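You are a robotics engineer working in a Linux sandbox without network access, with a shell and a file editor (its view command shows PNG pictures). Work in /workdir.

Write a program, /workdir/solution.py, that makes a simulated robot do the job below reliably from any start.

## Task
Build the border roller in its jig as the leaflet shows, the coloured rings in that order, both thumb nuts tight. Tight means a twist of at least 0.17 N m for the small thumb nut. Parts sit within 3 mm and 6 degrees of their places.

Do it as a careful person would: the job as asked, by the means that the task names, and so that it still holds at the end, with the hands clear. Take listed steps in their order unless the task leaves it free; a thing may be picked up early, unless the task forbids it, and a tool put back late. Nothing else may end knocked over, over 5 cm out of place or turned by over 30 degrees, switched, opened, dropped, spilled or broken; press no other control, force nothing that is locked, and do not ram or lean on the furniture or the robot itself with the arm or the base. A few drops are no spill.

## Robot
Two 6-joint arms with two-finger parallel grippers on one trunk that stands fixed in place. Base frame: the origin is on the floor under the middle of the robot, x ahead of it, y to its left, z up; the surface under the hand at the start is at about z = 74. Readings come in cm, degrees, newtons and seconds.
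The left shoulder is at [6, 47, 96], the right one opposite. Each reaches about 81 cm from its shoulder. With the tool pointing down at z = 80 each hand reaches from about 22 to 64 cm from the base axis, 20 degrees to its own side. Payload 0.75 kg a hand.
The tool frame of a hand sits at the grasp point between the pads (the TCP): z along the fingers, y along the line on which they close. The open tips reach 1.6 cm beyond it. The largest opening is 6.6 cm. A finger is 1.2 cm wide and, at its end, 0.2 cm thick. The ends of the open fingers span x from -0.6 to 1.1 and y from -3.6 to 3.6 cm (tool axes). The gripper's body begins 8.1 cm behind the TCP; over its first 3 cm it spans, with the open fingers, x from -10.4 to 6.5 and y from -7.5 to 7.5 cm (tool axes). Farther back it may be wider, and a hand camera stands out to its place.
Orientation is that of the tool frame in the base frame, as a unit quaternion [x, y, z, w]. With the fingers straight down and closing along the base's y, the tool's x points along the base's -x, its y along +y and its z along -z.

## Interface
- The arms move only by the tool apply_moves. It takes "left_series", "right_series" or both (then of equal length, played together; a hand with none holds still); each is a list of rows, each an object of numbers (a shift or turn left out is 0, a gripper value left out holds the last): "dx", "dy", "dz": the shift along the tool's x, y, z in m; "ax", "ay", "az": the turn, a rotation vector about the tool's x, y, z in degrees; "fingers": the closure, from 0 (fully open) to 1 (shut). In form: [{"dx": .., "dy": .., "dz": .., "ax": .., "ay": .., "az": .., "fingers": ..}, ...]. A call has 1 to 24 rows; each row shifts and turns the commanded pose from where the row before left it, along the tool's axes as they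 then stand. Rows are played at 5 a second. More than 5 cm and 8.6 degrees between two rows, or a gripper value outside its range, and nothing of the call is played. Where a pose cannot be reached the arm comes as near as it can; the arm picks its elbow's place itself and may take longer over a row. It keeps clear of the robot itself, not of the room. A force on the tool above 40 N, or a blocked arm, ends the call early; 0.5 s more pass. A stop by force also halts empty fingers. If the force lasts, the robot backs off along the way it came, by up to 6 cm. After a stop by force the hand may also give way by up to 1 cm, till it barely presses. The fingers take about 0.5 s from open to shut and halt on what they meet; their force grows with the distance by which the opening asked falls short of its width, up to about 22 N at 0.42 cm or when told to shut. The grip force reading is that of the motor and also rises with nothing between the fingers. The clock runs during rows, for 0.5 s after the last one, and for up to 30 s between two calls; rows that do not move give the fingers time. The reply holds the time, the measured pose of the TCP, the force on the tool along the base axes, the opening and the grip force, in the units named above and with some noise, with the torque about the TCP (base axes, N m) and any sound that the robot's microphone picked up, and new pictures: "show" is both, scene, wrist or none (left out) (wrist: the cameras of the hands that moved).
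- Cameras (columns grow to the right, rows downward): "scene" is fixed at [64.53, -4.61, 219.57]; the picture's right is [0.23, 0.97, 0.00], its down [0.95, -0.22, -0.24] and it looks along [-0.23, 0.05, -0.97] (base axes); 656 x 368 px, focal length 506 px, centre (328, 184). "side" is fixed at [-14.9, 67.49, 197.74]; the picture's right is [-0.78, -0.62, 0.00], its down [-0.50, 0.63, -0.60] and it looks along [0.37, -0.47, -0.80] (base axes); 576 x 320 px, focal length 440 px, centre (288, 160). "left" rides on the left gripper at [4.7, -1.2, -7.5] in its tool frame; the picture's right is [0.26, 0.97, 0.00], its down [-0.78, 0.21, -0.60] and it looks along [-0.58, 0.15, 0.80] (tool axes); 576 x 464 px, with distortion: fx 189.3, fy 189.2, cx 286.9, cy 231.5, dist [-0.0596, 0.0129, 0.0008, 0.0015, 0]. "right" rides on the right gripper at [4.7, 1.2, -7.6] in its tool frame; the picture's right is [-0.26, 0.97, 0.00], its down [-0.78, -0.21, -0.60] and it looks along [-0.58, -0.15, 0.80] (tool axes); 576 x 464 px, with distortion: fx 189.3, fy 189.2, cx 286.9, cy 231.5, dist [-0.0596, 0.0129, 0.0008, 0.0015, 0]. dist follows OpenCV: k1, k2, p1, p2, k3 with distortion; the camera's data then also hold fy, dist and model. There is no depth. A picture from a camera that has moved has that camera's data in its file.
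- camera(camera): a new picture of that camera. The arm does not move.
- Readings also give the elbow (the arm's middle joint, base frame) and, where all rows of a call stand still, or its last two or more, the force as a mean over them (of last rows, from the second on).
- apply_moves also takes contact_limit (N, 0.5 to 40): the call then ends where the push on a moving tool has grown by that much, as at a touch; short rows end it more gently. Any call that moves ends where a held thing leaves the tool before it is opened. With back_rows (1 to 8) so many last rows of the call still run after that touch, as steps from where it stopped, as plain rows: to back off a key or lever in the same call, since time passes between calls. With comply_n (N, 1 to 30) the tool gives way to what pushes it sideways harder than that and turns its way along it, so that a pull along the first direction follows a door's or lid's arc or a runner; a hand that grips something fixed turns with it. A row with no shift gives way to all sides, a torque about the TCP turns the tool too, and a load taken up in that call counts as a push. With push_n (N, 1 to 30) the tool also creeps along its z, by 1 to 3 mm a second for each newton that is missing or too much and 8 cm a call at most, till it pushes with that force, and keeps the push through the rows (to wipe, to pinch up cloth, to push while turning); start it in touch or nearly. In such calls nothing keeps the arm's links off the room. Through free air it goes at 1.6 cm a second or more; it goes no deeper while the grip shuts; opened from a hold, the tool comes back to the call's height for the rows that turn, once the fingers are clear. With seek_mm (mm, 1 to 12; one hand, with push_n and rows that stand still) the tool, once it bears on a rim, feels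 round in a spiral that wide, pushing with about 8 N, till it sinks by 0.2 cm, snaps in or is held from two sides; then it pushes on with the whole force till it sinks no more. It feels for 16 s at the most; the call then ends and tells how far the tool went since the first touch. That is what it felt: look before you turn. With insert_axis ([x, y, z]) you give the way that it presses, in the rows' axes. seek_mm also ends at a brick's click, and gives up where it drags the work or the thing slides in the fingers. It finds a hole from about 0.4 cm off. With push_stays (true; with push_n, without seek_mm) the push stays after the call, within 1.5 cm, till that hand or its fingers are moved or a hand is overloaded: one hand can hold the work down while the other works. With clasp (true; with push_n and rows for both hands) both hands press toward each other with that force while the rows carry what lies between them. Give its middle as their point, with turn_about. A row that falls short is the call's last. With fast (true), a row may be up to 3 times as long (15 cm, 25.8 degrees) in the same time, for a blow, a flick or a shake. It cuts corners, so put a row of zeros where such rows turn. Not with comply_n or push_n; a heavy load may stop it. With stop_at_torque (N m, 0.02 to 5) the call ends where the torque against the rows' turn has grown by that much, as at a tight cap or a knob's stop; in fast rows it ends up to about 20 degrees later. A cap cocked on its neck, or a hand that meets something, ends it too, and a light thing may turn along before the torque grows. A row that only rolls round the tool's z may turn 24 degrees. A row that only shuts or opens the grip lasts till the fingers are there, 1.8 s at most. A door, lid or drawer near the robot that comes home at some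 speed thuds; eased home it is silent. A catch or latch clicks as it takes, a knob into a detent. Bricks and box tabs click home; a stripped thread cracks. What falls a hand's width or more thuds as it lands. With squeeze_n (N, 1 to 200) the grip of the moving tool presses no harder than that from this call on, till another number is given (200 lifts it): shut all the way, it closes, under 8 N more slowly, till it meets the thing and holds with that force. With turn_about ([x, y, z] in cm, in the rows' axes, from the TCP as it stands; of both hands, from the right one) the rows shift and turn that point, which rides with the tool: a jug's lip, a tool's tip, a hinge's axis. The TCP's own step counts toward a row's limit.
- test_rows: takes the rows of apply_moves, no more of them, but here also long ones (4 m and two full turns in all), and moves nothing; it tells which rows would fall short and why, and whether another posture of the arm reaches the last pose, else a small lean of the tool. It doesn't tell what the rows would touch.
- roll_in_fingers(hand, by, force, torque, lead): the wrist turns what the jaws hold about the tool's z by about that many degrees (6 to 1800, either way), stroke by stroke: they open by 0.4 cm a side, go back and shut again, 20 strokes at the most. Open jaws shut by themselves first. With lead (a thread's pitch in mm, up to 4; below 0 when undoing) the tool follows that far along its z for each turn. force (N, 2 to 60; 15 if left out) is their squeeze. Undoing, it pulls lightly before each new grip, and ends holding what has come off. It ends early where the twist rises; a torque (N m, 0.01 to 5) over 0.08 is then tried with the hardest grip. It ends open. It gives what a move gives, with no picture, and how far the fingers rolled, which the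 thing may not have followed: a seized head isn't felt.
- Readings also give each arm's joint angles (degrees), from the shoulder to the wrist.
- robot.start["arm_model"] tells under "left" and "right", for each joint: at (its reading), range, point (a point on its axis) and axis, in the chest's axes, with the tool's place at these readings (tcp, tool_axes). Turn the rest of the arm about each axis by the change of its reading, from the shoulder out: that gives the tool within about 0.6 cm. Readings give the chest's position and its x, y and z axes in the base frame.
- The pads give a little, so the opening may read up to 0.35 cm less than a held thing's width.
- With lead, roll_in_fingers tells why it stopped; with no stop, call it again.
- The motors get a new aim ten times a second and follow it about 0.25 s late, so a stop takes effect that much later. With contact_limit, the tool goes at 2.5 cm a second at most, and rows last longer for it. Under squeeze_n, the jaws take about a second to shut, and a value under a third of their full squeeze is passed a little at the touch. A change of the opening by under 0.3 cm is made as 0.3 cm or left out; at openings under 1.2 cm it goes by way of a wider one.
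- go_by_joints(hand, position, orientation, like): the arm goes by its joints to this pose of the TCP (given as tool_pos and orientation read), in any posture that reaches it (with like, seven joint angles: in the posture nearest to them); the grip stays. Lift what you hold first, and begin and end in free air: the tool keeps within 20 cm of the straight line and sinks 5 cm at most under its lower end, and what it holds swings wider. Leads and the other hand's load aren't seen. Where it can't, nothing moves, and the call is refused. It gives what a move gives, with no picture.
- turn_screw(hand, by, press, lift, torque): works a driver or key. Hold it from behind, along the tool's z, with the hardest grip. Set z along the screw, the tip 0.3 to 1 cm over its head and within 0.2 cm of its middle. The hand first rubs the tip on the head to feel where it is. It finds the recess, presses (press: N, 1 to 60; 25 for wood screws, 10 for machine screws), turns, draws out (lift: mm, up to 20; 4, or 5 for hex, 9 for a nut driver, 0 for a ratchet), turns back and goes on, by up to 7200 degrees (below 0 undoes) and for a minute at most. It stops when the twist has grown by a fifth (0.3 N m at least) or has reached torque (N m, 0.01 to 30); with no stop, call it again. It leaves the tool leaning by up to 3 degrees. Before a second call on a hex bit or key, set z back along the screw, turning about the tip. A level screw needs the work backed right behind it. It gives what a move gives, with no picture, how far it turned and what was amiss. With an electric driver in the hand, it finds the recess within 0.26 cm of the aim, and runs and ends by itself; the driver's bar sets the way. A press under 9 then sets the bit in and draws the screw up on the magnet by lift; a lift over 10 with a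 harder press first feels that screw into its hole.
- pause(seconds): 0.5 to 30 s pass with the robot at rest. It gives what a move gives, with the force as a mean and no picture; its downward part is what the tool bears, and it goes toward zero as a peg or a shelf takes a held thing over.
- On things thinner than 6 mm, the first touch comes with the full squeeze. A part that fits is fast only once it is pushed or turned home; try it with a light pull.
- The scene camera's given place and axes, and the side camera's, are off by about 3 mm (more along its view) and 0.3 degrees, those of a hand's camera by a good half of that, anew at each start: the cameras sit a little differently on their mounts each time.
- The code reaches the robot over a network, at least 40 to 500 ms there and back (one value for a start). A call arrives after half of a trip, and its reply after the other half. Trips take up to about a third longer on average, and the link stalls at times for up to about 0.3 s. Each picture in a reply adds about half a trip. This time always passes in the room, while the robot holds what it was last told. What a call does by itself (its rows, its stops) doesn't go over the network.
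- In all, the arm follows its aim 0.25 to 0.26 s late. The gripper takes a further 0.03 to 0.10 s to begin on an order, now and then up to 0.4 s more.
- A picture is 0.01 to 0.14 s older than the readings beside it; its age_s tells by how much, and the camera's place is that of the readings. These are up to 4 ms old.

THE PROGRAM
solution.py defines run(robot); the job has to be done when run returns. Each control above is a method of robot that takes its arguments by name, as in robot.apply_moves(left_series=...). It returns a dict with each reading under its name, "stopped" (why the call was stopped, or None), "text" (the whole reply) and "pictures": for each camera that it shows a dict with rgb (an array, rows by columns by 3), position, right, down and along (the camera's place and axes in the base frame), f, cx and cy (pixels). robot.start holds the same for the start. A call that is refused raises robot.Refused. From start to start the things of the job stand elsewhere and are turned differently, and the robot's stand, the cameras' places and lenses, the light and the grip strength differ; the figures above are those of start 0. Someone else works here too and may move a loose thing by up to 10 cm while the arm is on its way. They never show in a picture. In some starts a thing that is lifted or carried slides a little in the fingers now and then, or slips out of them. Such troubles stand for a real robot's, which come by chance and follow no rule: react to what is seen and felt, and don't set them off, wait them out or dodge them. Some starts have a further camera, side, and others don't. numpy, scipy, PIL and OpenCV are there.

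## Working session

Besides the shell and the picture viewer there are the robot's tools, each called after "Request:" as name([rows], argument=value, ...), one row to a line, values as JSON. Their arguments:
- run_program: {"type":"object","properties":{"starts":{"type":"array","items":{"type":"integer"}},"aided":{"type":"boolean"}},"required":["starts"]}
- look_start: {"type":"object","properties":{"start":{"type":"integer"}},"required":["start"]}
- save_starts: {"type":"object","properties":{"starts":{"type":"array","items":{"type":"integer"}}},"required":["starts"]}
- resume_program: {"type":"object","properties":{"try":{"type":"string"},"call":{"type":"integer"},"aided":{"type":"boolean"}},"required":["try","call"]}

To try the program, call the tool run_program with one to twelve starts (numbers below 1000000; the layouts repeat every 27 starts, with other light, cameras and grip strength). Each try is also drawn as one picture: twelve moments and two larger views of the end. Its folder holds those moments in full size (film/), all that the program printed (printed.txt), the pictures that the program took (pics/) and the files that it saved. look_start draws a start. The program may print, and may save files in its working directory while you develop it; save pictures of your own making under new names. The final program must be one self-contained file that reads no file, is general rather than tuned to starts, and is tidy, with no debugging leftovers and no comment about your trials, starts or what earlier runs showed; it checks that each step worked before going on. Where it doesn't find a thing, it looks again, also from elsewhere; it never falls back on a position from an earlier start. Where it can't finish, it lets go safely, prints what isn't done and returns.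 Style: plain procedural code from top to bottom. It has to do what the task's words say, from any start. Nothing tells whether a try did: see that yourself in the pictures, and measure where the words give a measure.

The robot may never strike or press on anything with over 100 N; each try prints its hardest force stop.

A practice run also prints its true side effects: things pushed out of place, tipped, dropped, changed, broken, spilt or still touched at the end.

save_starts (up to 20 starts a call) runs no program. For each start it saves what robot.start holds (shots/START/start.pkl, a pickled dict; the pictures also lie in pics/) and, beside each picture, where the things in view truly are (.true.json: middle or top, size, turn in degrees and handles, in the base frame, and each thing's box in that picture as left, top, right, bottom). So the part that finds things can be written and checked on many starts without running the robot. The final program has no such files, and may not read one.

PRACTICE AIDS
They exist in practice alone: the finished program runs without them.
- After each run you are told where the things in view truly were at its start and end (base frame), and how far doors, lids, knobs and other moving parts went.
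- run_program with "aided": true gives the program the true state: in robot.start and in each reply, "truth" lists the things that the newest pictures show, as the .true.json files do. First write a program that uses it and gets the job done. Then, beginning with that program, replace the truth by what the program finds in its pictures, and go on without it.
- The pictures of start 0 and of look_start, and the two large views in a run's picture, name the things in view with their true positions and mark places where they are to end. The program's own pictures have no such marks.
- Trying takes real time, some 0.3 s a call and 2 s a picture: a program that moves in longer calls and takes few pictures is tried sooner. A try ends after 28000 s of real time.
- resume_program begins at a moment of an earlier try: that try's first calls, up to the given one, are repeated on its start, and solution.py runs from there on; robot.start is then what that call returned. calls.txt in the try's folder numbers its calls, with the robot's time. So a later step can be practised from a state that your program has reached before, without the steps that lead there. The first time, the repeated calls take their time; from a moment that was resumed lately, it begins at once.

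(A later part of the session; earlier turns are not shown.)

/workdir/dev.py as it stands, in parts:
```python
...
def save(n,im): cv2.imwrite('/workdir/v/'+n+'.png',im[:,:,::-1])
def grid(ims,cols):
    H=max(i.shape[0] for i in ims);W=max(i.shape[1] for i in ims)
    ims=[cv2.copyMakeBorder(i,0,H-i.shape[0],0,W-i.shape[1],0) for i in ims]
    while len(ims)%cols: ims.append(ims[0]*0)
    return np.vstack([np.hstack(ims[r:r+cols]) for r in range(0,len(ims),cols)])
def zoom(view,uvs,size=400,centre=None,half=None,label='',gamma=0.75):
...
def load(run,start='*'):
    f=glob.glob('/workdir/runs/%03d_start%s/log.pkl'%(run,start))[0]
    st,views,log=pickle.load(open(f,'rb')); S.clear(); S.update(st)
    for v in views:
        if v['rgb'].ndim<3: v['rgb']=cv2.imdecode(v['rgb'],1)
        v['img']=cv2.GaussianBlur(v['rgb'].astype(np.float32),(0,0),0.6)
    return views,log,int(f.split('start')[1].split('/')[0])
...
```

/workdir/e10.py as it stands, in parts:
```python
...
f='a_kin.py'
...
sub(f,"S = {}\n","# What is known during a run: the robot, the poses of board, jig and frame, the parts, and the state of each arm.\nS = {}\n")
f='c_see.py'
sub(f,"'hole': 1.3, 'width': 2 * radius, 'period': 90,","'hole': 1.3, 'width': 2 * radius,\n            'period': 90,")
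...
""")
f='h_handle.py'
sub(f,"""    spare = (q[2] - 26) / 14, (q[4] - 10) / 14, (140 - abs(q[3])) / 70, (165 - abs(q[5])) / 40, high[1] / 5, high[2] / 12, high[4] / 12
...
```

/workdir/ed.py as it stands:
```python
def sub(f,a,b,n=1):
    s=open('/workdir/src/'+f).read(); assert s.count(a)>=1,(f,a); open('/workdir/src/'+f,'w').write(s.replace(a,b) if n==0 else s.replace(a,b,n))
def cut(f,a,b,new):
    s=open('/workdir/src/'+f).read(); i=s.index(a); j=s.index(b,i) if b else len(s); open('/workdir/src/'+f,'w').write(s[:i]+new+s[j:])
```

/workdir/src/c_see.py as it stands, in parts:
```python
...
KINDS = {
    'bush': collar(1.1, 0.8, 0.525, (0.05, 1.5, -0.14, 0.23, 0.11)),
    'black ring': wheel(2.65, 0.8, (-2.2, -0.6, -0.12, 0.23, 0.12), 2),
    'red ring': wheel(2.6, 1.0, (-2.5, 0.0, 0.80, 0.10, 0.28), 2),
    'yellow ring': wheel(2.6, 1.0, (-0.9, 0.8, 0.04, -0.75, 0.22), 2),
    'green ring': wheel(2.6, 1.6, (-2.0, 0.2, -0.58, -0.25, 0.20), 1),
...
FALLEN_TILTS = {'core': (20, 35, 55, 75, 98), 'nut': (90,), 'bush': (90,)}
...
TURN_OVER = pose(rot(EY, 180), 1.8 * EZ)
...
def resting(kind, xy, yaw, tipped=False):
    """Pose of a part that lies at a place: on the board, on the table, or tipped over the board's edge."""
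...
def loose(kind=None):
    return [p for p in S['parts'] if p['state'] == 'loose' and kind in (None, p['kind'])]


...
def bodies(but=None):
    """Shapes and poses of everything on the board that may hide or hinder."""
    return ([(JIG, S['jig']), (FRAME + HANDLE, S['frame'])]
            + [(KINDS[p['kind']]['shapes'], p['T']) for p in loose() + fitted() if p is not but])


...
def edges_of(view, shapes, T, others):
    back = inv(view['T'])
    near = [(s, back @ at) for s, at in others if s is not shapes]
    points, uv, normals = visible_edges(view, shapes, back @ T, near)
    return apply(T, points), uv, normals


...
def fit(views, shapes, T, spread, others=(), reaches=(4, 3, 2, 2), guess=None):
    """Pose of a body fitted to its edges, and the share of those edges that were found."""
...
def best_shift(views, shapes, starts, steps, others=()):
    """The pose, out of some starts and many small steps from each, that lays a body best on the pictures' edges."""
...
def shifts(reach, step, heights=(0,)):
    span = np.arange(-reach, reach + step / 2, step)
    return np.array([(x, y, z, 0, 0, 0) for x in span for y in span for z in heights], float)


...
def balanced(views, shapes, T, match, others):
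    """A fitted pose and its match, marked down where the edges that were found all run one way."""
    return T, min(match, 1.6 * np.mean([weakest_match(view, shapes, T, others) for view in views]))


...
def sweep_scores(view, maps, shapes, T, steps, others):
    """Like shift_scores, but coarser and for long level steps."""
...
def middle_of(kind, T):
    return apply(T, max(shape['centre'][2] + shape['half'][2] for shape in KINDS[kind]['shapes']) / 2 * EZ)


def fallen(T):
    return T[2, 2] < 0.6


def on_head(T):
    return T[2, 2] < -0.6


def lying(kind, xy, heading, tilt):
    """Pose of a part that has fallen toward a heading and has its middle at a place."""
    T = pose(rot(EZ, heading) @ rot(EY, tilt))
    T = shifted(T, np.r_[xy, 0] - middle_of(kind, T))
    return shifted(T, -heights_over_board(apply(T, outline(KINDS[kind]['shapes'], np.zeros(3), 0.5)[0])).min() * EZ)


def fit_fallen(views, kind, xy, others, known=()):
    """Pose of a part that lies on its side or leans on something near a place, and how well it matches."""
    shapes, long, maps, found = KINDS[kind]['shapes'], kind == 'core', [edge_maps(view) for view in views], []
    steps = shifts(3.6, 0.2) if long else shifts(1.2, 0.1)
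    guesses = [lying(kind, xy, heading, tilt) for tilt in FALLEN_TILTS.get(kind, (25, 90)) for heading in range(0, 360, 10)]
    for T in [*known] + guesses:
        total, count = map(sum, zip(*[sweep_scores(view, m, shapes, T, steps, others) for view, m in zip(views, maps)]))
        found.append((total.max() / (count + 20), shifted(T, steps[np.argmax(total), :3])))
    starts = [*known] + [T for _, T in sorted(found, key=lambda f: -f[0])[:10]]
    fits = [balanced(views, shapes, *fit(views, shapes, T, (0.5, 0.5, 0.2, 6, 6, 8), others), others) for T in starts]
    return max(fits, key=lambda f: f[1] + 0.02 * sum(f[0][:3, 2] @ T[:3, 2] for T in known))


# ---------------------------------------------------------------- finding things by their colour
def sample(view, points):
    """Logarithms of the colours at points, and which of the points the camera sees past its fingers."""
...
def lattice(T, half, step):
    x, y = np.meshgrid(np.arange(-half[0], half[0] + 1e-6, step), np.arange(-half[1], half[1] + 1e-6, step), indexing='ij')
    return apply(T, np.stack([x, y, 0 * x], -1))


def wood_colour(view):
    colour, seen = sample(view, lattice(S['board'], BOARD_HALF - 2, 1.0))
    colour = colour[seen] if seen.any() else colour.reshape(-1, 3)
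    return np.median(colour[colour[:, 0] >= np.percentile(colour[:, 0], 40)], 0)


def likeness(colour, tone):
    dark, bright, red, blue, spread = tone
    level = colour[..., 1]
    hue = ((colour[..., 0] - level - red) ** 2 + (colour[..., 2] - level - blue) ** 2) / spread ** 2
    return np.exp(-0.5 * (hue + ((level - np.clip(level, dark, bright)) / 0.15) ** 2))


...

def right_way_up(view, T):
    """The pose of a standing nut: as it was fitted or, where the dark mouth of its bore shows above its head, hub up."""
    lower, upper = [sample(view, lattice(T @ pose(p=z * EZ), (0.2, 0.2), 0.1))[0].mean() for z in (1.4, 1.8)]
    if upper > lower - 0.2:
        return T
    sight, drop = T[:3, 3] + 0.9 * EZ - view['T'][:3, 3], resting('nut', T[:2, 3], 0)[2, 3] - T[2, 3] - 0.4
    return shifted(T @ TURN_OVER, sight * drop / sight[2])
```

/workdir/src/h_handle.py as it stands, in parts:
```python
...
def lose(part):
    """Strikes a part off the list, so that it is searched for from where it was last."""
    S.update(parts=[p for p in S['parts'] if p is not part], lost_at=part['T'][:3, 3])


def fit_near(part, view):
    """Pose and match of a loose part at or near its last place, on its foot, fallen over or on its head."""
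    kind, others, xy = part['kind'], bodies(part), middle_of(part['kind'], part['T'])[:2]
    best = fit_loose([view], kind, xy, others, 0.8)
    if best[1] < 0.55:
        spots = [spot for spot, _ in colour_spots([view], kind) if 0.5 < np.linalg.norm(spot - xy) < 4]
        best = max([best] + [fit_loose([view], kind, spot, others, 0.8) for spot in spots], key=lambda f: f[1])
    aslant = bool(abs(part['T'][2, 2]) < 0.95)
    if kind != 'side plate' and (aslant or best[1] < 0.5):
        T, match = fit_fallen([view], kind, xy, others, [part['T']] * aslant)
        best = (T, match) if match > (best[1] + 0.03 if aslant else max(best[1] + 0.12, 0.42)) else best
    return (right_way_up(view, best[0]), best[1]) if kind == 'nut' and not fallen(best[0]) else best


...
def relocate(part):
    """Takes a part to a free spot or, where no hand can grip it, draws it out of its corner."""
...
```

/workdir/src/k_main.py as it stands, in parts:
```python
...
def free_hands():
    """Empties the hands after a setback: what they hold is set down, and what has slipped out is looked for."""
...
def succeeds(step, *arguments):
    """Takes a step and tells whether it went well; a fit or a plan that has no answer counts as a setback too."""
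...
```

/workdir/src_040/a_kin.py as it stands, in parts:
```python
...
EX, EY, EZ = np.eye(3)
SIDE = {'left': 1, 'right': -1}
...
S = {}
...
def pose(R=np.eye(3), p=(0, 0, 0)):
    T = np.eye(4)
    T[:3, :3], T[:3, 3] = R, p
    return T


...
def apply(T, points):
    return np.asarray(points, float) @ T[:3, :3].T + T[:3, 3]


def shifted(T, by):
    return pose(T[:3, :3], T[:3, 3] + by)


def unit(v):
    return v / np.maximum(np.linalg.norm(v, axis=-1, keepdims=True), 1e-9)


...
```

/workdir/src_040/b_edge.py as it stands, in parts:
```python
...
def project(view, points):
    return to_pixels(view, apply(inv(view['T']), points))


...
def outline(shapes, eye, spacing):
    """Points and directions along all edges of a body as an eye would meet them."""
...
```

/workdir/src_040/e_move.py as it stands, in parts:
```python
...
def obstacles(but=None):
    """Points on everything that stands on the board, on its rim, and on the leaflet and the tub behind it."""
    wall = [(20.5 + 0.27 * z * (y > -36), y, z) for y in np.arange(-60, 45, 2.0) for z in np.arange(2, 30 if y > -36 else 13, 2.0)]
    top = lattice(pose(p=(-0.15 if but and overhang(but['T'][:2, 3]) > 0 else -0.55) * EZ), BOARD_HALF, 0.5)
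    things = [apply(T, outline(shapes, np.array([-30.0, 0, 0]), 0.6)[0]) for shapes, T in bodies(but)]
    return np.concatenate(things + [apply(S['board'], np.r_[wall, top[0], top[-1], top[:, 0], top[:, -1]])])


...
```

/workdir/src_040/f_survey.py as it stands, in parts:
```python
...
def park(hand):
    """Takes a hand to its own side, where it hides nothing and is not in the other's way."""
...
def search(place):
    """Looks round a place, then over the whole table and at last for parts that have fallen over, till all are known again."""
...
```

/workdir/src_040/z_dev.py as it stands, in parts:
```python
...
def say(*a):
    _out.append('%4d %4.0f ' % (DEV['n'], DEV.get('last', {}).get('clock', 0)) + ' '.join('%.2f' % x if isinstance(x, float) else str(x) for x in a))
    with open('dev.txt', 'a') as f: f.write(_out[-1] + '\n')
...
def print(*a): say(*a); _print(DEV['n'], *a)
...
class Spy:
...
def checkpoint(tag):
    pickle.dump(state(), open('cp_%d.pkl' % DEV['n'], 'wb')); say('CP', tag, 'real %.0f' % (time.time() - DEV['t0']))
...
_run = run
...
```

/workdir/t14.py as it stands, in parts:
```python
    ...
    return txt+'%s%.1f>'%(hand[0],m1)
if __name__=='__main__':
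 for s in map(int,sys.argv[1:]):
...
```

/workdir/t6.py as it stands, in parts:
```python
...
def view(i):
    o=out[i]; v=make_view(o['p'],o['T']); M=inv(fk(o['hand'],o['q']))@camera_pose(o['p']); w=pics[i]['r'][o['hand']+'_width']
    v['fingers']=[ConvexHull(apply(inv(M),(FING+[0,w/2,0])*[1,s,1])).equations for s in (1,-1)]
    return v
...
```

View /workdir/v/a.png

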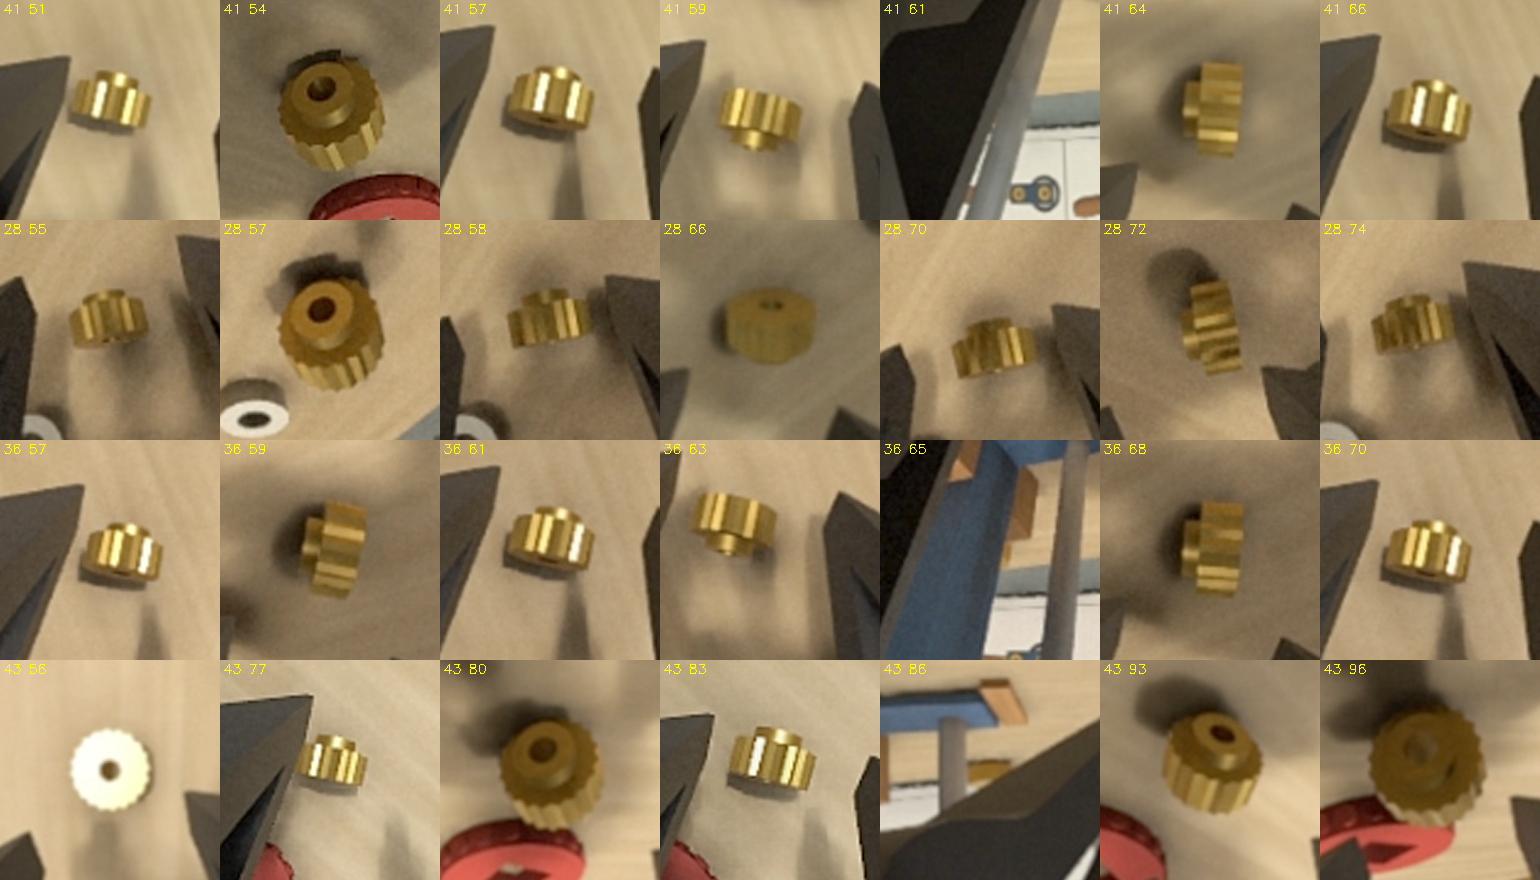

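```bash
cd /workdir && cat > t67.py <<'E'
from dev import *
sh=KINDS['nut']['shapes']
TRUE={41:([37.81,14.72,76.18],[0.54,0.84,0],(51,54,57,59,61,64,66)),28:([37.12,-5.55,76.2],[-0.7,0.71,0],(55,57,58,59,60,66,70,72,74,76,78,80,82)),
      36:([39.87,14.43,76.18],[0.54,0.84,0],(57,59,61,63,65,68,70)),43:([38.5,11.85,76.18],[0.88,0.48,0],(77,80,83,86,93,94))}
CASES=[]
for s,(mid,ax,ns) in TRUE.items():
    V,log,_=load(41,s)
    for n in ns:
        v=[v for v in V if v['n']==n][0]; S.clear(); S.update(v['S'])
        p=min([p for p in S['parts'] if p['kind']=='nut'],key=lambda p:np.linalg.norm(p['T'][:3,3]-mid))
        CASES.append((s,n,v,p,lying('nut',mid[:2],np.degrees(np.arctan2(ax[1],ax[0])),90)))
if __name__=='__main__':
  ims=[]
  for s,n,v,p,K in CASES:
        S.clear(); S.update(v['S']); o=bodies(p)
        K2=best_shift([v],sh,[K],shifts(1.0,0.1),o)
        T0,m0=fit([v],sh,K2,(0.5,0.5,0.2,6,6,8),o); _,b0=balanced([v],sh,T0,m0,o)
        T,m=fit_fallen([v],'nut',middle_of('nut',K)[:2],o,[])
        ray=unit(middle_of('nut',K)-v['T'][:3,3])
        print(s,n,'facing %.2f'%(-ray@K[:3,2]),'known %.2f %.2f ax %.2f off'%(m0,b0,T0[:3,2]@K[:3,2]),middle_of('nut',T0)-middle_of('nut',K),'free %.2f ax %.2f'%(m,T[:3,2]@K[:3,2]))
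        c=project(v,middle_of('nut',K))
        ims.append(zoom(v,[edges_of(v,sh,T0,o)[1],edges_of(v,sh,T,o)[1]],170,c,38,label='%d %d'%(s,n)))
  save('a',grid(ims,9))
E
python t67.py
```

```text
41 51 facing 0.08 known 0.79 0.79 ax 1.00 off [0.01 0.   0.1 ] free 0.79 ax 1.00
41 54 facing -0.76 known 0.46 0.46 ax 1.00 off [ 0.13 -0.03 -0.05] free 0.60 ax -1.00
41 57 facing 0.24 known 0.52 0.52 ax 1.00 off [-0.01  0.02 -0.01] free 0.52 ax 1.00
41 59 facing -0.17 known 0.31 0.31 ax 1.00 off [ 0.04 -0.09  0.02] free 0.51 ax -0.99
41 61 facing -0.06 known 0.57 0.57 ax 1.00 off [-0.02  0.01  0.07] free 0.70 ax 1.00
41 64 facing 0.01 known 0.78 0.78 ax 1.00 off [-0.   -0.02  0.05] free 0.78 ax 1.00
41 66 facing 0.24 known 0.51 0.51 ax 1.00 off [0.03 0.03 0.05] free 0.51 ax 1.00
28 55 facing 0.22 known 0.44 0.44 ax 1.00 off [0.05 0.05 0.12] free 0.45 ax 1.00
28 57 facing -0.77 known 0.47 0.47 ax 1.00 off [ 0.01  0.14 -0.01] free 0.57 ax -1.00
28 58 facing 0.10 known 0.72 0.72 ax 1.00 off [0.08 0.04 0.12] free 0.72 ax 1.00
28 59 facing -0.76 known 0.51 0.51 ax 1.00 off [0.04 0.09 0.02] free 0.55 ax -1.00
28 60 facing 0.11 known 0.67 0.67 ax 1.00 off [0.06 0.05 0.17] free 0.68 ax 1.00
28 66 facing 0.45 known 0.52 0.52 ax 1.00 off [ 0.01  0.01 -0.  ] free 0.52 ax 1.00
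28 70 facing 0.13 known 0.34 0.34 ax 1.00 off [0.06 0.05 0.17] free 0.51 ax -0.08
28 72 facing 0.02 known 0.70 0.70 ax 1.00 off [ 0.   -0.06  0.13] free 0.72 ax 1.00
28 74 facing 0.16 known 0.39 0.39 ax 1.00 off [0.05 0.04 0.17] free 0.52 ax 0.09
28 76 facing 0.09 known 0.67 0.67 ax 1.00 off [ 0.02 -0.05  0.13] free 0.69 ax 1.00
28 78 facing 0.14 known 0.35 0.35 ax 1.00 off [0.04 0.05 0.17] free 0.51 ax 0.05
28 80 facing 0.10 known 0.65 0.65 ax 1.00 off [-0.01 -0.05  0.18] free 0.65 ax 1.00
28 82 facing 0.14 known 0.36 0.36 ax 1.00 off [0.03 0.   0.19] free 0.50 ax 0.05
36 57 facing 0.21 known 0.43 0.43 ax 1.00 off [-0.06 -0.03  0.05] free 0.47 ax 0.24
36 59 facing -0.08 known 0.55 0.55 ax 1.00 off [ 0.02 -0.03  0.08] free 0.61 ax -1.00
36 61 facing 0.22 known 0.47 0.47 ax 1.00 off [-0.06 -0.    0.1 ] free 0.47 ax 1.00
36 63 facing -0.19 known 0.33 0.33 ax 1.00 off [ 0.08 -0.12  0.01] free 0.41 ax 0.03
36 65 facing -0.11 known 0.46 0.46 ax 1.00 off [0.   0.01 0.09] free 0.51 ax 1.00
36 68 facing -0.02 known 0.81 0.81 ax 1.00 off [ 0.03 -0.02  0.1 ] free 0.81 ax 1.00
36 70 facing 0.21 known 0.48 0.48 ax 1.00 off [-0.05 -0.01  0.12] free 0.54 ax -0.01
43 77 facing 0.07 known 0.78 0.78 ax 1.00 off [-0.   0.   0.1] free 0.77 ax 1.00
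43 80 facing -0.80 known 0.45 0.45 ax 1.00 off [ 0.36  0.01 -0.07] free 0.53 ax -1.00
43 83 facing 0.10 known 0.70 0.70 ax 1.00 off [-0.03 -0.03  0.2 ] free 0.46 ax 1.00
43 86 facing -0.79 known 0.46 0.46 ax 1.00 off [ 0.38  0.03 -0.07] free 0.56 ax -1.00
43 93 facing -0.59 known 0.51 0.51 ax 1.00 off [ 0.21  0.   -0.02] free 0.62 ax -1.00
43 94 facing -0.78 known 0.45 0.45 ax 1.00 off [ 0.37  0.02 -0.08] free 0.56 ax -1.00
```

View /workdir/v/a.png

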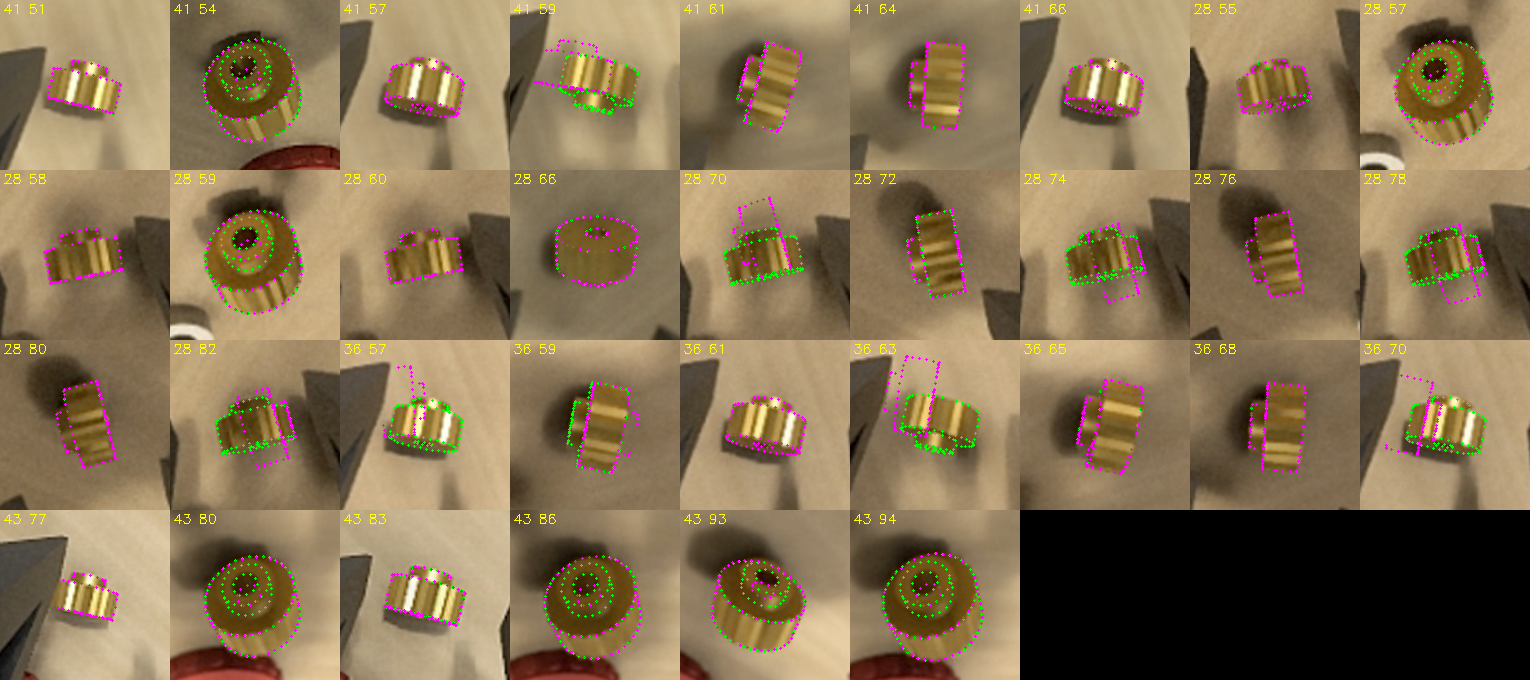

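```bash
cd /workdir && python - <<'E'
from ed import sub, cut
s=open('src/c_see.py').read()
s=s[:s.index("def right_way_up")]+'''def colour_cover(view, kind, T):
    """How much of a part's shape at a pose the picture fills with the part's colour."""
    solids = [shape for shape in KINDS[kind]['shapes'] if not shape['hole']]
    rims = [(shape['centre'], outline([shape], shape['centre'], 0.4)[0]) for shape in solids]
    points = np.concatenate([centre + share * (rim - centre) for centre, rim in rims for share in (0.5, 0.8)])
    colour, seen = sample(view, apply(T, points)[None])
    return (likeness(colour - wood_colour(view), KINDS[kind]['tone']) * seen).sum() / (seen.sum() + 1)


def right_way_round(view, T):
    """The pose of a nut with its hub at the right end: at the near one if the bore's dark mouth stands out from the head."""
    sight = unit(apply(T, 0.9 * EZ) - view['T'][:3, 3])
    if abs(sight @ T[:3, 2]) < 0.35:
        return T
    T = T @ TURN_OVER if sight @ T[:3, 2] > 0 else T
    flush, proud = [sample(view, lattice(T @ pose(p=z * EZ), (0.2, 0.2), 0.1))[0].mean() for z in (1.4, 1.8)]
    T = T @ TURN_OVER if proud < flush - 0.2 else T
    drop = resting('nut', T[:2, 3], 0)[2, 3] + 1.4 - T[2, 3]
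    return shifted(T, sight * drop / sight[2]) if on_head(T) else T
'''
open('src/c_see.py','w').write(s)
sub('c_see.py', """    for T in [*known] + guesses:
        total, count = map(sum, zip(*[sweep_scores(view, m, shapes, T, steps, others) for view, m in zip(views, maps)]))
        found.append((total.max() / (count + 20), shifted(T, steps[np.argmax(total), :3])))
    starts = [*known] + [T for _, T in sorted(found, key=lambda f: -f[0])[:10]]
    fits = [balanced(views, shapes, *fit(views, shapes, T, (0.5, 0.5, 0.2, 6, 6, 8), others), others) for T in starts]
    return max(fits, key=lambda f: f[1] + 0.02 * sum(f[0][:3, 2] @ T[:3, 2] for T in known))
""", """    for T in [*known] + guesses:
        total, count = map(sum, zip(*[sweep_scores(view, m, shapes, T, steps, others) for view, m in zip(views, maps)]))
        T = shifted(T, steps[np.argmax(total), :3])
        found.append((total.max() / (count + 20) * cover(T), T))
    starts = [*known] + [T for _, T in found[:len(known)] + sorted(found, key=lambda f: -f[0])[:10]]
    fits = [balanced(views, shapes, *fit(views, shapes, T, (0.5, 0.5, 0.2, 6, 6, 8), others), others) for T in starts]
    return max(fits, key=lambda f: (f[1] + 0.04 * sum(f[0][:3, 2] @ T[:3, 2] for T in known)) * cover(f[0]))
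""")
sub('c_see.py', """    guesses = [lying(kind, xy, heading, tilt) for tilt in FALLEN_TILTS.get(kind, (25, 90)) for heading in range(0, 360, 10)]
""", """    guesses = [lying(kind, xy, heading, tilt) for tilt in FALLEN_TILTS.get(kind, (25, 90)) for heading in range(0, 360, 10)]

    def cover(T):
        return 1.0 if long else colour_cover(views[0], kind, T) ** 2 + 0.02
""")
sub('h_handle.py', "return (right_way_up(view, best[0]), best[1]) if kind == 'nut' and not fallen(best[0]) else best", "return (right_way_round(view, best[0]), best[1]) if kind == 'nut' else best")
E
cat > t68.py <<'E'
from t67 import *
for s,n,v,p,K in CASES:
    S.clear(); S.update(v['S']); out=[]
    p=[q for q in S['parts'] if q is p][0]
    for T0 in (shifted(K,[0.3,-0.2,0]), resting('nut',middle_of('nut',K)[:2]+[0.3,0.2],0), K@TURN_OVER):
        p['T']=T0; t=time.time()
        T,m=fit_near(p,v)
        out.append('%.2f ax %5.2f off %.2f cov %.2f'%(m,T[:3,2]@K[:3,2],np.linalg.norm(middle_of('nut',T)-middle_of('nut',K)),colour_cover(v,'nut',T)))
    print(s,n,'%5.2f'%(-unit(middle_of('nut',K)-v['T'][:3,3])@K[:3,2]),' | '.join(out),'%.1fs'%(time.time()-t))
E
python t68.py
```

```text
41 51  0.08 0.74 ax  1.00 off 0.24 cov 0.51 | 0.79 ax  1.00 off 0.10 cov 0.48 | 0.74 ax  1.00 off 0.24 cov 0.51 0.8s
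41 54 -0.76 0.42 ax -0.00 off 0.52 cov 0.17 | 0.43 ax -0.00 off 0.52 cov 0.17 | 0.42 ax -0.00 off 0.52 cov 0.17 0.9s
41 57  0.24 0.52 ax  1.00 off 0.02 cov 0.52 | 0.52 ax  1.00 off 0.02 cov 0.52 | 0.53 ax  1.00 off 0.03 cov 0.52 0.7s
41 59 -0.17 0.51 ax  0.99 off 0.54 cov 0.64 | 0.43 ax -0.46 off 0.34 cov 0.69 | 0.47 ax  0.21 off 0.51 cov 0.57 0.8s
41 61 -0.06 0.70 ax  1.00 off 0.14 cov 0.70 | 0.70 ax  1.00 off 0.14 cov 0.70 | 0.71 ax  1.00 off 0.16 cov 0.70 0.9s
41 64  0.01 0.78 ax  1.00 off 0.05 cov 0.68 | 0.78 ax  1.00 off 0.05 cov 0.68 | 0.78 ax  1.00 off 0.05 cov 0.68 0.7s
41 66  0.24 0.51 ax  1.00 off 0.06 cov 0.50 | 0.51 ax  1.00 off 0.06 cov 0.50 | 0.51 ax  1.00 off 0.06 cov 0.50 0.8s
28 55  0.22 0.45 ax  1.00 off 0.14 cov 0.68 | 0.45 ax  1.00 off 0.14 cov 0.68 | 0.45 ax  1.00 off 0.14 cov 0.68 0.7s
28 57 -0.77 0.40 ax -0.00 off 0.47 cov 0.16 | 0.40 ax -0.00 off 0.47 cov 0.16 | 0.40 ax -0.00 off 0.47 cov 0.16 0.7s
28 58  0.10 0.72 ax  1.00 off 0.15 cov 0.57 | 0.72 ax  1.00 off 0.15 cov 0.57 | 0.72 ax  1.00 off 0.15 cov 0.57 0.7s
28 59 -0.76 0.42 ax -0.00 off 0.41 cov 0.16 | 0.42 ax -0.00 off 0.41 cov 0.16 | 0.42 ax -0.00 off 0.41 cov 0.16 0.7s
28 60  0.11 0.68 ax  1.00 off 0.18 cov 0.61 | 0.68 ax  1.00 off 0.18 cov 0.61 | 0.66 ax  1.00 off 0.17 cov 0.62 0.7s
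28 66  0.45 0.52 ax  1.00 off 0.01 cov 0.60 | 0.52 ax  1.00 off 0.01 cov 0.60 | 0.51 ax  1.00 off 0.03 cov 0.61 0.9s
28 70  0.13 0.38 ax  0.97 off 0.44 cov 0.45 | 0.56 ax  0.99 off 0.70 cov 0.45 | 0.56 ax  0.99 off 0.70 cov 0.45 0.8s
28 72  0.02 0.72 ax  1.00 off 0.23 cov 0.57 | 0.72 ax  1.00 off 0.23 cov 0.57 | 0.71 ax  1.00 off 0.21 cov 0.57 0.8s
28 74  0.16 0.39 ax  1.00 off 0.18 cov 0.51 | 0.52 ax  0.09 off 0.53 cov 0.45 | 0.48 ax  0.09 off 0.50 cov 0.47 0.7s
28 76  0.09 0.69 ax  1.00 off 0.15 cov 0.55 | 0.69 ax  1.00 off 0.15 cov 0.55 | 0.69 ax  1.00 off 0.14 cov 0.55 0.8s
28 78  0.14 0.45 ax  0.12 off 0.51 cov 0.45 | 0.33 ax  0.00 off 1.09 cov 0.19 | 0.50 ax  0.05 off 0.57 cov 0.43 0.8s
28 80  0.10 0.65 ax  1.00 off 0.19 cov 0.50 | 0.65 ax  1.00 off 0.20 cov 0.50 | 0.65 ax  1.00 off 0.21 cov 0.50 0.8s
28 82  0.14 0.36 ax  1.00 off 0.19 cov 0.44 | 0.50 ax  0.05 off 0.47 cov 0.40 | 0.37 ax -0.99 off 0.60 cov 0.45 0.8s
36 57  0.21 0.43 ax  1.00 off 0.08 cov 0.53 | 0.36 ax  0.00 off 0.57 cov 0.48 | 0.43 ax  1.00 off 0.08 cov 0.53 0.8s
36 59 -0.08 0.55 ax  1.00 off 0.09 cov 0.64 | 0.55 ax  1.00 off 0.08 cov 0.64 | 0.61 ax -1.00 off 0.44 cov 0.60 0.7s
36 61  0.22 0.47 ax  1.00 off 0.11 cov 0.56 | 0.47 ax  1.00 off 0.11 cov 0.56 | 0.46 ax  1.00 off 0.11 cov 0.56 0.7s
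36 63 -0.19 0.33 ax  1.00 off 0.14 cov 0.66 | 0.15 ax -0.00 off 1.06 cov 0.40 | 0.38 ax -1.00 off 0.37 cov 0.60 1.1s
36 65 -0.11 0.51 ax  1.00 off 0.10 cov 0.63 | 0.51 ax  1.00 off 0.10 cov 0.63 | 0.51 ax  1.00 off 0.10 cov 0.63 0.7s
36 68 -0.02 0.81 ax  1.00 off 0.10 cov 0.57 | 0.79 ax  1.00 off 0.09 cov 0.57 | 0.81 ax  1.00 off 0.10 cov 0.57 0.8s
36 70  0.21 0.48 ax  1.00 off 0.13 cov 0.56 | 0.48 ax  1.00 off 0.12 cov 0.56 | 0.48 ax  1.00 off 0.12 cov 0.56 0.7s
43 77  0.07 0.77 ax  1.00 off 0.10 cov 0.61 | 0.77 ax  1.00 off 0.10 cov 0.61 | 0.79 ax  1.00 off 0.10 cov 0.61 0.8s
43 80 -0.80 0.35 ax -0.54 off 0.63 cov 0.30 | 0.31 ax  0.00 off 0.85 cov 0.11 | 0.34 ax -0.54 off 0.64 cov 0.31 0.9s
43 83  0.10 0.70 ax  1.00 off 0.20 cov 0.46 | 0.37 ax  0.00 off 0.36 cov 0.40 | 0.49 ax  1.00 off 0.20 cov 0.47 0.8s
43 86 -0.79 0.30 ax  0.00 off 0.80 cov 0.09 | 0.33 ax  0.00 off 0.85 cov 0.09 | 0.31 ax  0.00 off 0.81 cov 0.09 0.9s
43 93 -0.59 0.62 ax  1.00 off 0.19 cov 0.20 | 0.62 ax  1.00 off 0.19 cov 0.20 | 0.63 ax  1.00 off 0.18 cov 0.20 0.9s
43 94 -0.78 0.33 ax -0.00 off 0.80 cov 0.11 | 0.33 ax -0.00 off 0.80 cov 0.11 | 0.57 ax  1.00 off 0.39 cov 0.09 0.8s
```

```bash
cd /workdir && python - <<'E'
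from ed import sub, cut
s=open('src/c_see.py').read()
a,b=s.index("def colour_cover"),s.index("def right_way_round")
s=s[:a]+'''def brass_cover(view, T):
    """How much of a nut's shape at a pose the picture fills with yellow; its knurls alone give edges for many a wrong pose."""
    rims = [(shape['centre'], outline([shape], shape['centre'], 0.4)[0]) for shape in KINDS['nut']['shapes'][:2]]
    points = np.concatenate([centre + share * (rim - centre) for centre, rim in rims for share in (0.6, 0.85)])
    colour, seen = sample(view, apply(T, points)[None])
    yellow = (colour - wood_colour(view)) @ [0, 1, -1]
    return (np.clip((yellow - 0.08) / 0.15, 0, 1) * seen).sum() / (seen.sum() + 1)


'''+s[b:]
s=s.replace("return 1.0 if long else colour_cover(views[0], kind, T) ** 2 + 0.02","return brass_cover(views[0], T) ** 2 + 0.02 if kind == 'nut' else 1.0")
open('src/c_see.py','w').write(s)
E
sed -i "s/colour_cover(v,'nut',T)/brass_cover(v,T)/" t68.py; python t68.py
```

```text
41 51  0.08 0.79 ax  1.00 off 0.10 cov 0.77 | 0.79 ax  1.00 off 0.10 cov 0.77 | 0.79 ax  1.00 off 0.10 cov 0.77 0.8s
41 54 -0.76 0.60 ax  1.00 off 0.19 cov 0.99 | 0.60 ax  1.00 off 0.19 cov 0.99 | 0.60 ax  1.00 off 0.19 cov 0.99 0.8s
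41 57  0.24 0.52 ax  1.00 off 0.02 cov 0.71 | 0.52 ax  1.00 off 0.02 cov 0.71 | 0.53 ax  1.00 off 0.03 cov 0.71 0.8s
41 59 -0.17 0.51 ax  0.99 off 0.54 cov 0.90 | 0.30 ax  0.00 off 0.84 cov 0.75 | 0.47 ax  0.21 off 0.51 cov 0.76 0.8s
41 61 -0.06 0.70 ax  1.00 off 0.14 cov 0.99 | 0.70 ax  1.00 off 0.14 cov 0.99 | 0.71 ax  1.00 off 0.16 cov 0.99 0.8s
41 64  0.01 0.78 ax  1.00 off 0.05 cov 0.99 | 0.78 ax  1.00 off 0.05 cov 0.99 | 0.78 ax  1.00 off 0.05 cov 0.99 0.9s
41 66  0.24 0.51 ax  1.00 off 0.06 cov 0.71 | 0.51 ax  1.00 off 0.06 cov 0.71 | 0.51 ax  1.00 off 0.07 cov 0.71 0.8s
28 55  0.22 0.45 ax  1.00 off 0.14 cov 0.99 | 0.45 ax  1.00 off 0.14 cov 0.99 | 0.45 ax  1.00 off 0.14 cov 0.99 0.8s
28 57 -0.77 0.57 ax  1.00 off 0.17 cov 0.99 | 0.57 ax  1.00 off 0.17 cov 0.99 | 0.59 ax  1.00 off 0.17 cov 0.99 0.8s
28 58  0.10 0.72 ax  1.00 off 0.15 cov 0.99 | 0.72 ax  1.00 off 0.15 cov 0.99 | 0.72 ax  1.00 off 0.14 cov 0.99 0.8s
28 59 -0.76 0.51 ax  1.00 off 0.10 cov 0.99 | 0.55 ax  1.00 off 0.14 cov 0.99 | 0.58 ax  1.00 off 0.13 cov 0.99 0.9s
28 60  0.11 0.68 ax  1.00 off 0.18 cov 0.99 | 0.68 ax  1.00 off 0.18 cov 0.99 | 0.66 ax  1.00 off 0.17 cov 0.99 0.8s
28 66  0.45 0.52 ax  1.00 off 0.01 cov 0.99 | 0.52 ax  1.00 off 0.01 cov 0.99 | 0.52 ax  1.00 off 0.02 cov 0.99 1.0s
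28 70  0.13 0.34 ax  1.00 off 0.19 cov 0.99 | 0.31 ax  0.00 off 0.97 cov 0.62 | 0.34 ax  1.00 off 0.19 cov 0.99 0.7s
28 72  0.02 0.72 ax  1.00 off 0.23 cov 0.99 | 0.72 ax  1.00 off 0.23 cov 0.99 | 0.71 ax  1.00 off 0.21 cov 0.99 0.7s
28 74  0.16 0.39 ax  1.00 off 0.18 cov 0.99 | 0.38 ax  0.00 off 0.50 cov 0.70 | 0.37 ax  0.00 off 0.50 cov 0.70 0.9s
28 76  0.09 0.69 ax  1.00 off 0.15 cov 0.99 | 0.69 ax  1.00 off 0.15 cov 0.99 | 0.69 ax  1.00 off 0.14 cov 0.99 0.8s
28 78  0.14 0.35 ax  1.00 off 0.18 cov 0.99 | 0.33 ax  0.00 off 1.09 cov 0.61 | 0.35 ax  1.00 off 0.18 cov 0.99 0.7s
28 80  0.10 0.65 ax  1.00 off 0.20 cov 0.99 | 0.65 ax  1.00 off 0.20 cov 0.99 | 0.65 ax  1.00 off 0.21 cov 0.99 0.8s
28 82  0.14 0.36 ax  1.00 off 0.19 cov 0.99 | 0.29 ax  0.00 off 0.92 cov 0.64 | 0.47 ax -0.39 off 0.24 cov 0.83 0.9s
36 57  0.21 0.43 ax  1.00 off 0.08 cov 0.79 | 0.36 ax  0.00 off 0.57 cov 0.67 | 0.43 ax  1.00 off 0.08 cov 0.79 0.8s
36 59 -0.08 0.55 ax  1.00 off 0.08 cov 0.99 | 0.55 ax  1.00 off 0.08 cov 0.99 | 0.55 ax  1.00 off 0.08 cov 0.99 1.0s
36 61  0.22 0.47 ax  1.00 off 0.11 cov 0.86 | 0.47 ax  1.00 off 0.11 cov 0.86 | 0.46 ax  1.00 off 0.11 cov 0.86 0.9s
36 63 -0.19 0.33 ax  1.00 off 0.14 cov 0.99 | 0.15 ax -0.00 off 1.06 cov 0.57 | 0.38 ax -1.00 off 0.37 cov 0.89 0.8s
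36 65 -0.11 0.51 ax  1.00 off 0.10 cov 0.99 | 0.51 ax  1.00 off 0.10 cov 0.99 | 0.51 ax  1.00 off 0.10 cov 0.99 0.8s
36 68 -0.02 0.81 ax  1.00 off 0.10 cov 0.99 | 0.79 ax  1.00 off 0.09 cov 0.99 | 0.81 ax  1.00 off 0.10 cov 0.99 1.0s
36 70  0.21 0.48 ax  1.00 off 0.13 cov 0.86 | 0.48 ax  1.00 off 0.12 cov 0.86 | 0.48 ax  1.00 off 0.12 cov 0.86 0.8s
43 77  0.07 0.78 ax  1.00 off 0.10 cov 0.80 | 0.77 ax  1.00 off 0.10 cov 0.80 | 0.79 ax  1.00 off 0.10 cov 0.80 0.9s
43 80 -0.80 0.53 ax  1.00 off 0.43 cov 0.99 | 0.53 ax  1.00 off 0.44 cov 0.99 | 0.56 ax  1.00 off 0.40 cov 0.99 0.8s
43 83  0.10 0.70 ax  1.00 off 0.20 cov 0.73 | 0.37 ax  0.00 off 0.36 cov 0.62 | 0.49 ax  1.00 off 0.20 cov 0.74 0.7s
43 86 -0.79 0.56 ax  1.00 off 0.43 cov 0.99 | 0.56 ax  1.00 off 0.43 cov 0.99 | 0.56 ax  1.00 off 0.42 cov 0.99 0.8s
43 93 -0.59 0.62 ax  1.00 off 0.19 cov 0.99 | 0.62 ax  1.00 off 0.19 cov 0.99 | 0.63 ax  1.00 off 0.18 cov 0.99 0.9s
43 94 -0.78 0.56 ax  1.00 off 0.38 cov 0.99 | 0.56 ax  1.00 off 0.38 cov 0.99 | 0.57 ax  1.00 off 0.39 cov 0.99 0.8s
```

```bash
cd /workdir && python - <<'E'
from ed import sub, cut
s=open('src/c_see.py').read()
a,b=s.index("def brass_cover"),s.index("def right_way_round")
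s=s[:a]+'''def brass_weight(view, kind, T):
    """Weighs a nut's pose by how far yellow fills it, since the knurls give edges for many a wrong pose; 1 for other parts."""
    if kind != 'nut':
        return 1.0
    rims = [(shape['centre'], outline([shape], shape['centre'], 0.4)[0]) for shape in KINDS['nut']['shapes'][:2]]
    points = np.concatenate([centre + share * (rim - centre) for centre, rim in rims for share in (0.6, 0.85)])
    colour, seen = sample(view, apply(T, points)[None])
    yellow = np.clip(((colour - wood_colour(view)) @ [0, 1, -1] - 0.08) / 0.15, 0, 1)
    return ((yellow * seen).sum() / (seen.sum() + 1)) ** 2 + 0.02


'''+s[b:]
s=s.replace("""

    def cover(T):
        return brass_cover(views[0], T) ** 2 + 0.02 if kind == 'nut' else 1.0
""","\n").replace("* cover(T)","* brass_weight(views[0], kind, T)").replace("* cover(f[0])","* brass_weight(views[0], kind, f[0])")
open('src/c_see.py','w').write(s)
sub('h_handle.py', """        T, match = fit_fallen([view], kind, xy, others, [part['T']] * aslant)
        best = (T, match) if match > (best[1] + 0.03 if aslant else max(best[1] + 0.12, 0.42)) else best
""", """        T, match = fit_fallen([view], kind, xy, others, [part['T']] * aslant)
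        gain = match * brass_weight(view, kind, T) - best[1] * brass_weight(view, kind, best[0])
        best = (T, match) if (gain > 0.03 if aslant else gain > 0.12 and match > 0.42) else best
""")
E
sed -i "s/brass_cover(v,T)/brass_weight(v,'nut',T)/" t68.py; python t68.py | awk '{print $6, $14, $22}' | sort | uniq -c; grep -n -A16 "^def fit_fallen" src/c_see.py
cat > src/x_flip.py <<'E'
def dev_run(robot):
    global work
    def work():
        global plan_moving, free_spot
        pm, fs = plan_moving, free_spot
        part = max(loose('nut'), key=lambda p: plan_moving(p, obstacles(p))[0])
        others = [p for p in loose('nut') if p is not part]
        succeeds(relocate, part)
        def pm2(p, points):
            m, h, G = pm(dict(p, T=p['T'] @ TURN_OVER), points)
            return m, h, TURN_OVER @ G
        def fs2(hand, p, G):
            T = fs(hand, p, TURN_OVER @ G) @ TURN_OVER
            return shifted(T, -0.1 * on_head(T) * EZ)
        plan_moving, free_spot = pm2, fs2
        for k in range(5):
            succeeds(free_hands)
            if on_head(part['T']): break
            succeeds(relocate, part)
        plan_moving, free_spot = pm, fs
        say('FLIPPED', part['T'][:3, 3], part['T'][:3, 2])
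        lose(part)
        checkpoint('flip')
        for k in range(8):
            try:
                free_hands()
                if S['lost_at'] is not None:
                    place, S['lost_at'] = S['lost_at'], None
                    search(place)
                down = [p for p in loose('nut') if not any(p is o for o in others)]
                if not down: break
                relocate(down[0])
                say('NOW', down[0]['T'][:3, 3], down[0]['T'][:3, 2])
                if not fallen(down[0]['T']): say('STOOD', down[0]['T'][:3, 3]); break
            except Trouble as t:
                print('Setback:', t)
        for hand in SIDE: park(hand)
    _run(Spy(robot))
E
./build.sh src/x_flip.py
```

```text
      1 0.99 0.00 0.21
      1 1.00 -0.00 -1.00
      1 1.00 0.00 -0.39
      7 1.00 0.00 1.00
     23 1.00 1.00 1.00
242:def fit_fallen(views, kind, xy, others, known=()):
243-    """Pose of a part that lies on its side or leans on something near a place, and how well it matches."""
244-    shapes, long, maps, found = KINDS[kind]['shapes'], kind == 'core', [edge_maps(view) for view in views], []
245-    steps = shifts(3.6, 0.2) if long else shifts(1.2, 0.1)
246-    guesses = [lying(kind, xy, heading, tilt) for tilt in FALLEN_TILTS.get(kind, (25, 90)) for heading in range(0, 360, 10)]
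247-    for T in [*known] + guesses:
248-        total, count = map(sum, zip(*[sweep_scores(view, m, shapes, T, steps, others) for view, m in zip(views, maps)]))
249-        T = shifted(T, steps[np.argmax(total), :3])
250-        found.append((total.max() / (count + 20) * brass_weight(views[0], kind, T), T))
251-    starts = [*known] + [T for _, T in found[:len(known)] + sorted(found, key=lambda f: -f[0])[:10]]
252-    fits = [balanced(views, shapes, *fit(views, shapes, T, (0.5, 0.5, 0.2, 6, 6, 8), others), others) for T in starts]
253-    return max(fits, key=lambda f: (f[1] + 0.04 * sum(f[0][:3, 2] @ T[:3, 2] for T in known)) * brass_weight(views[0], kind, f[0]))
254-
255-
256-# ---------------------------------------------------------------- finding things by their colour
257-
258-def sample(view, points):
```

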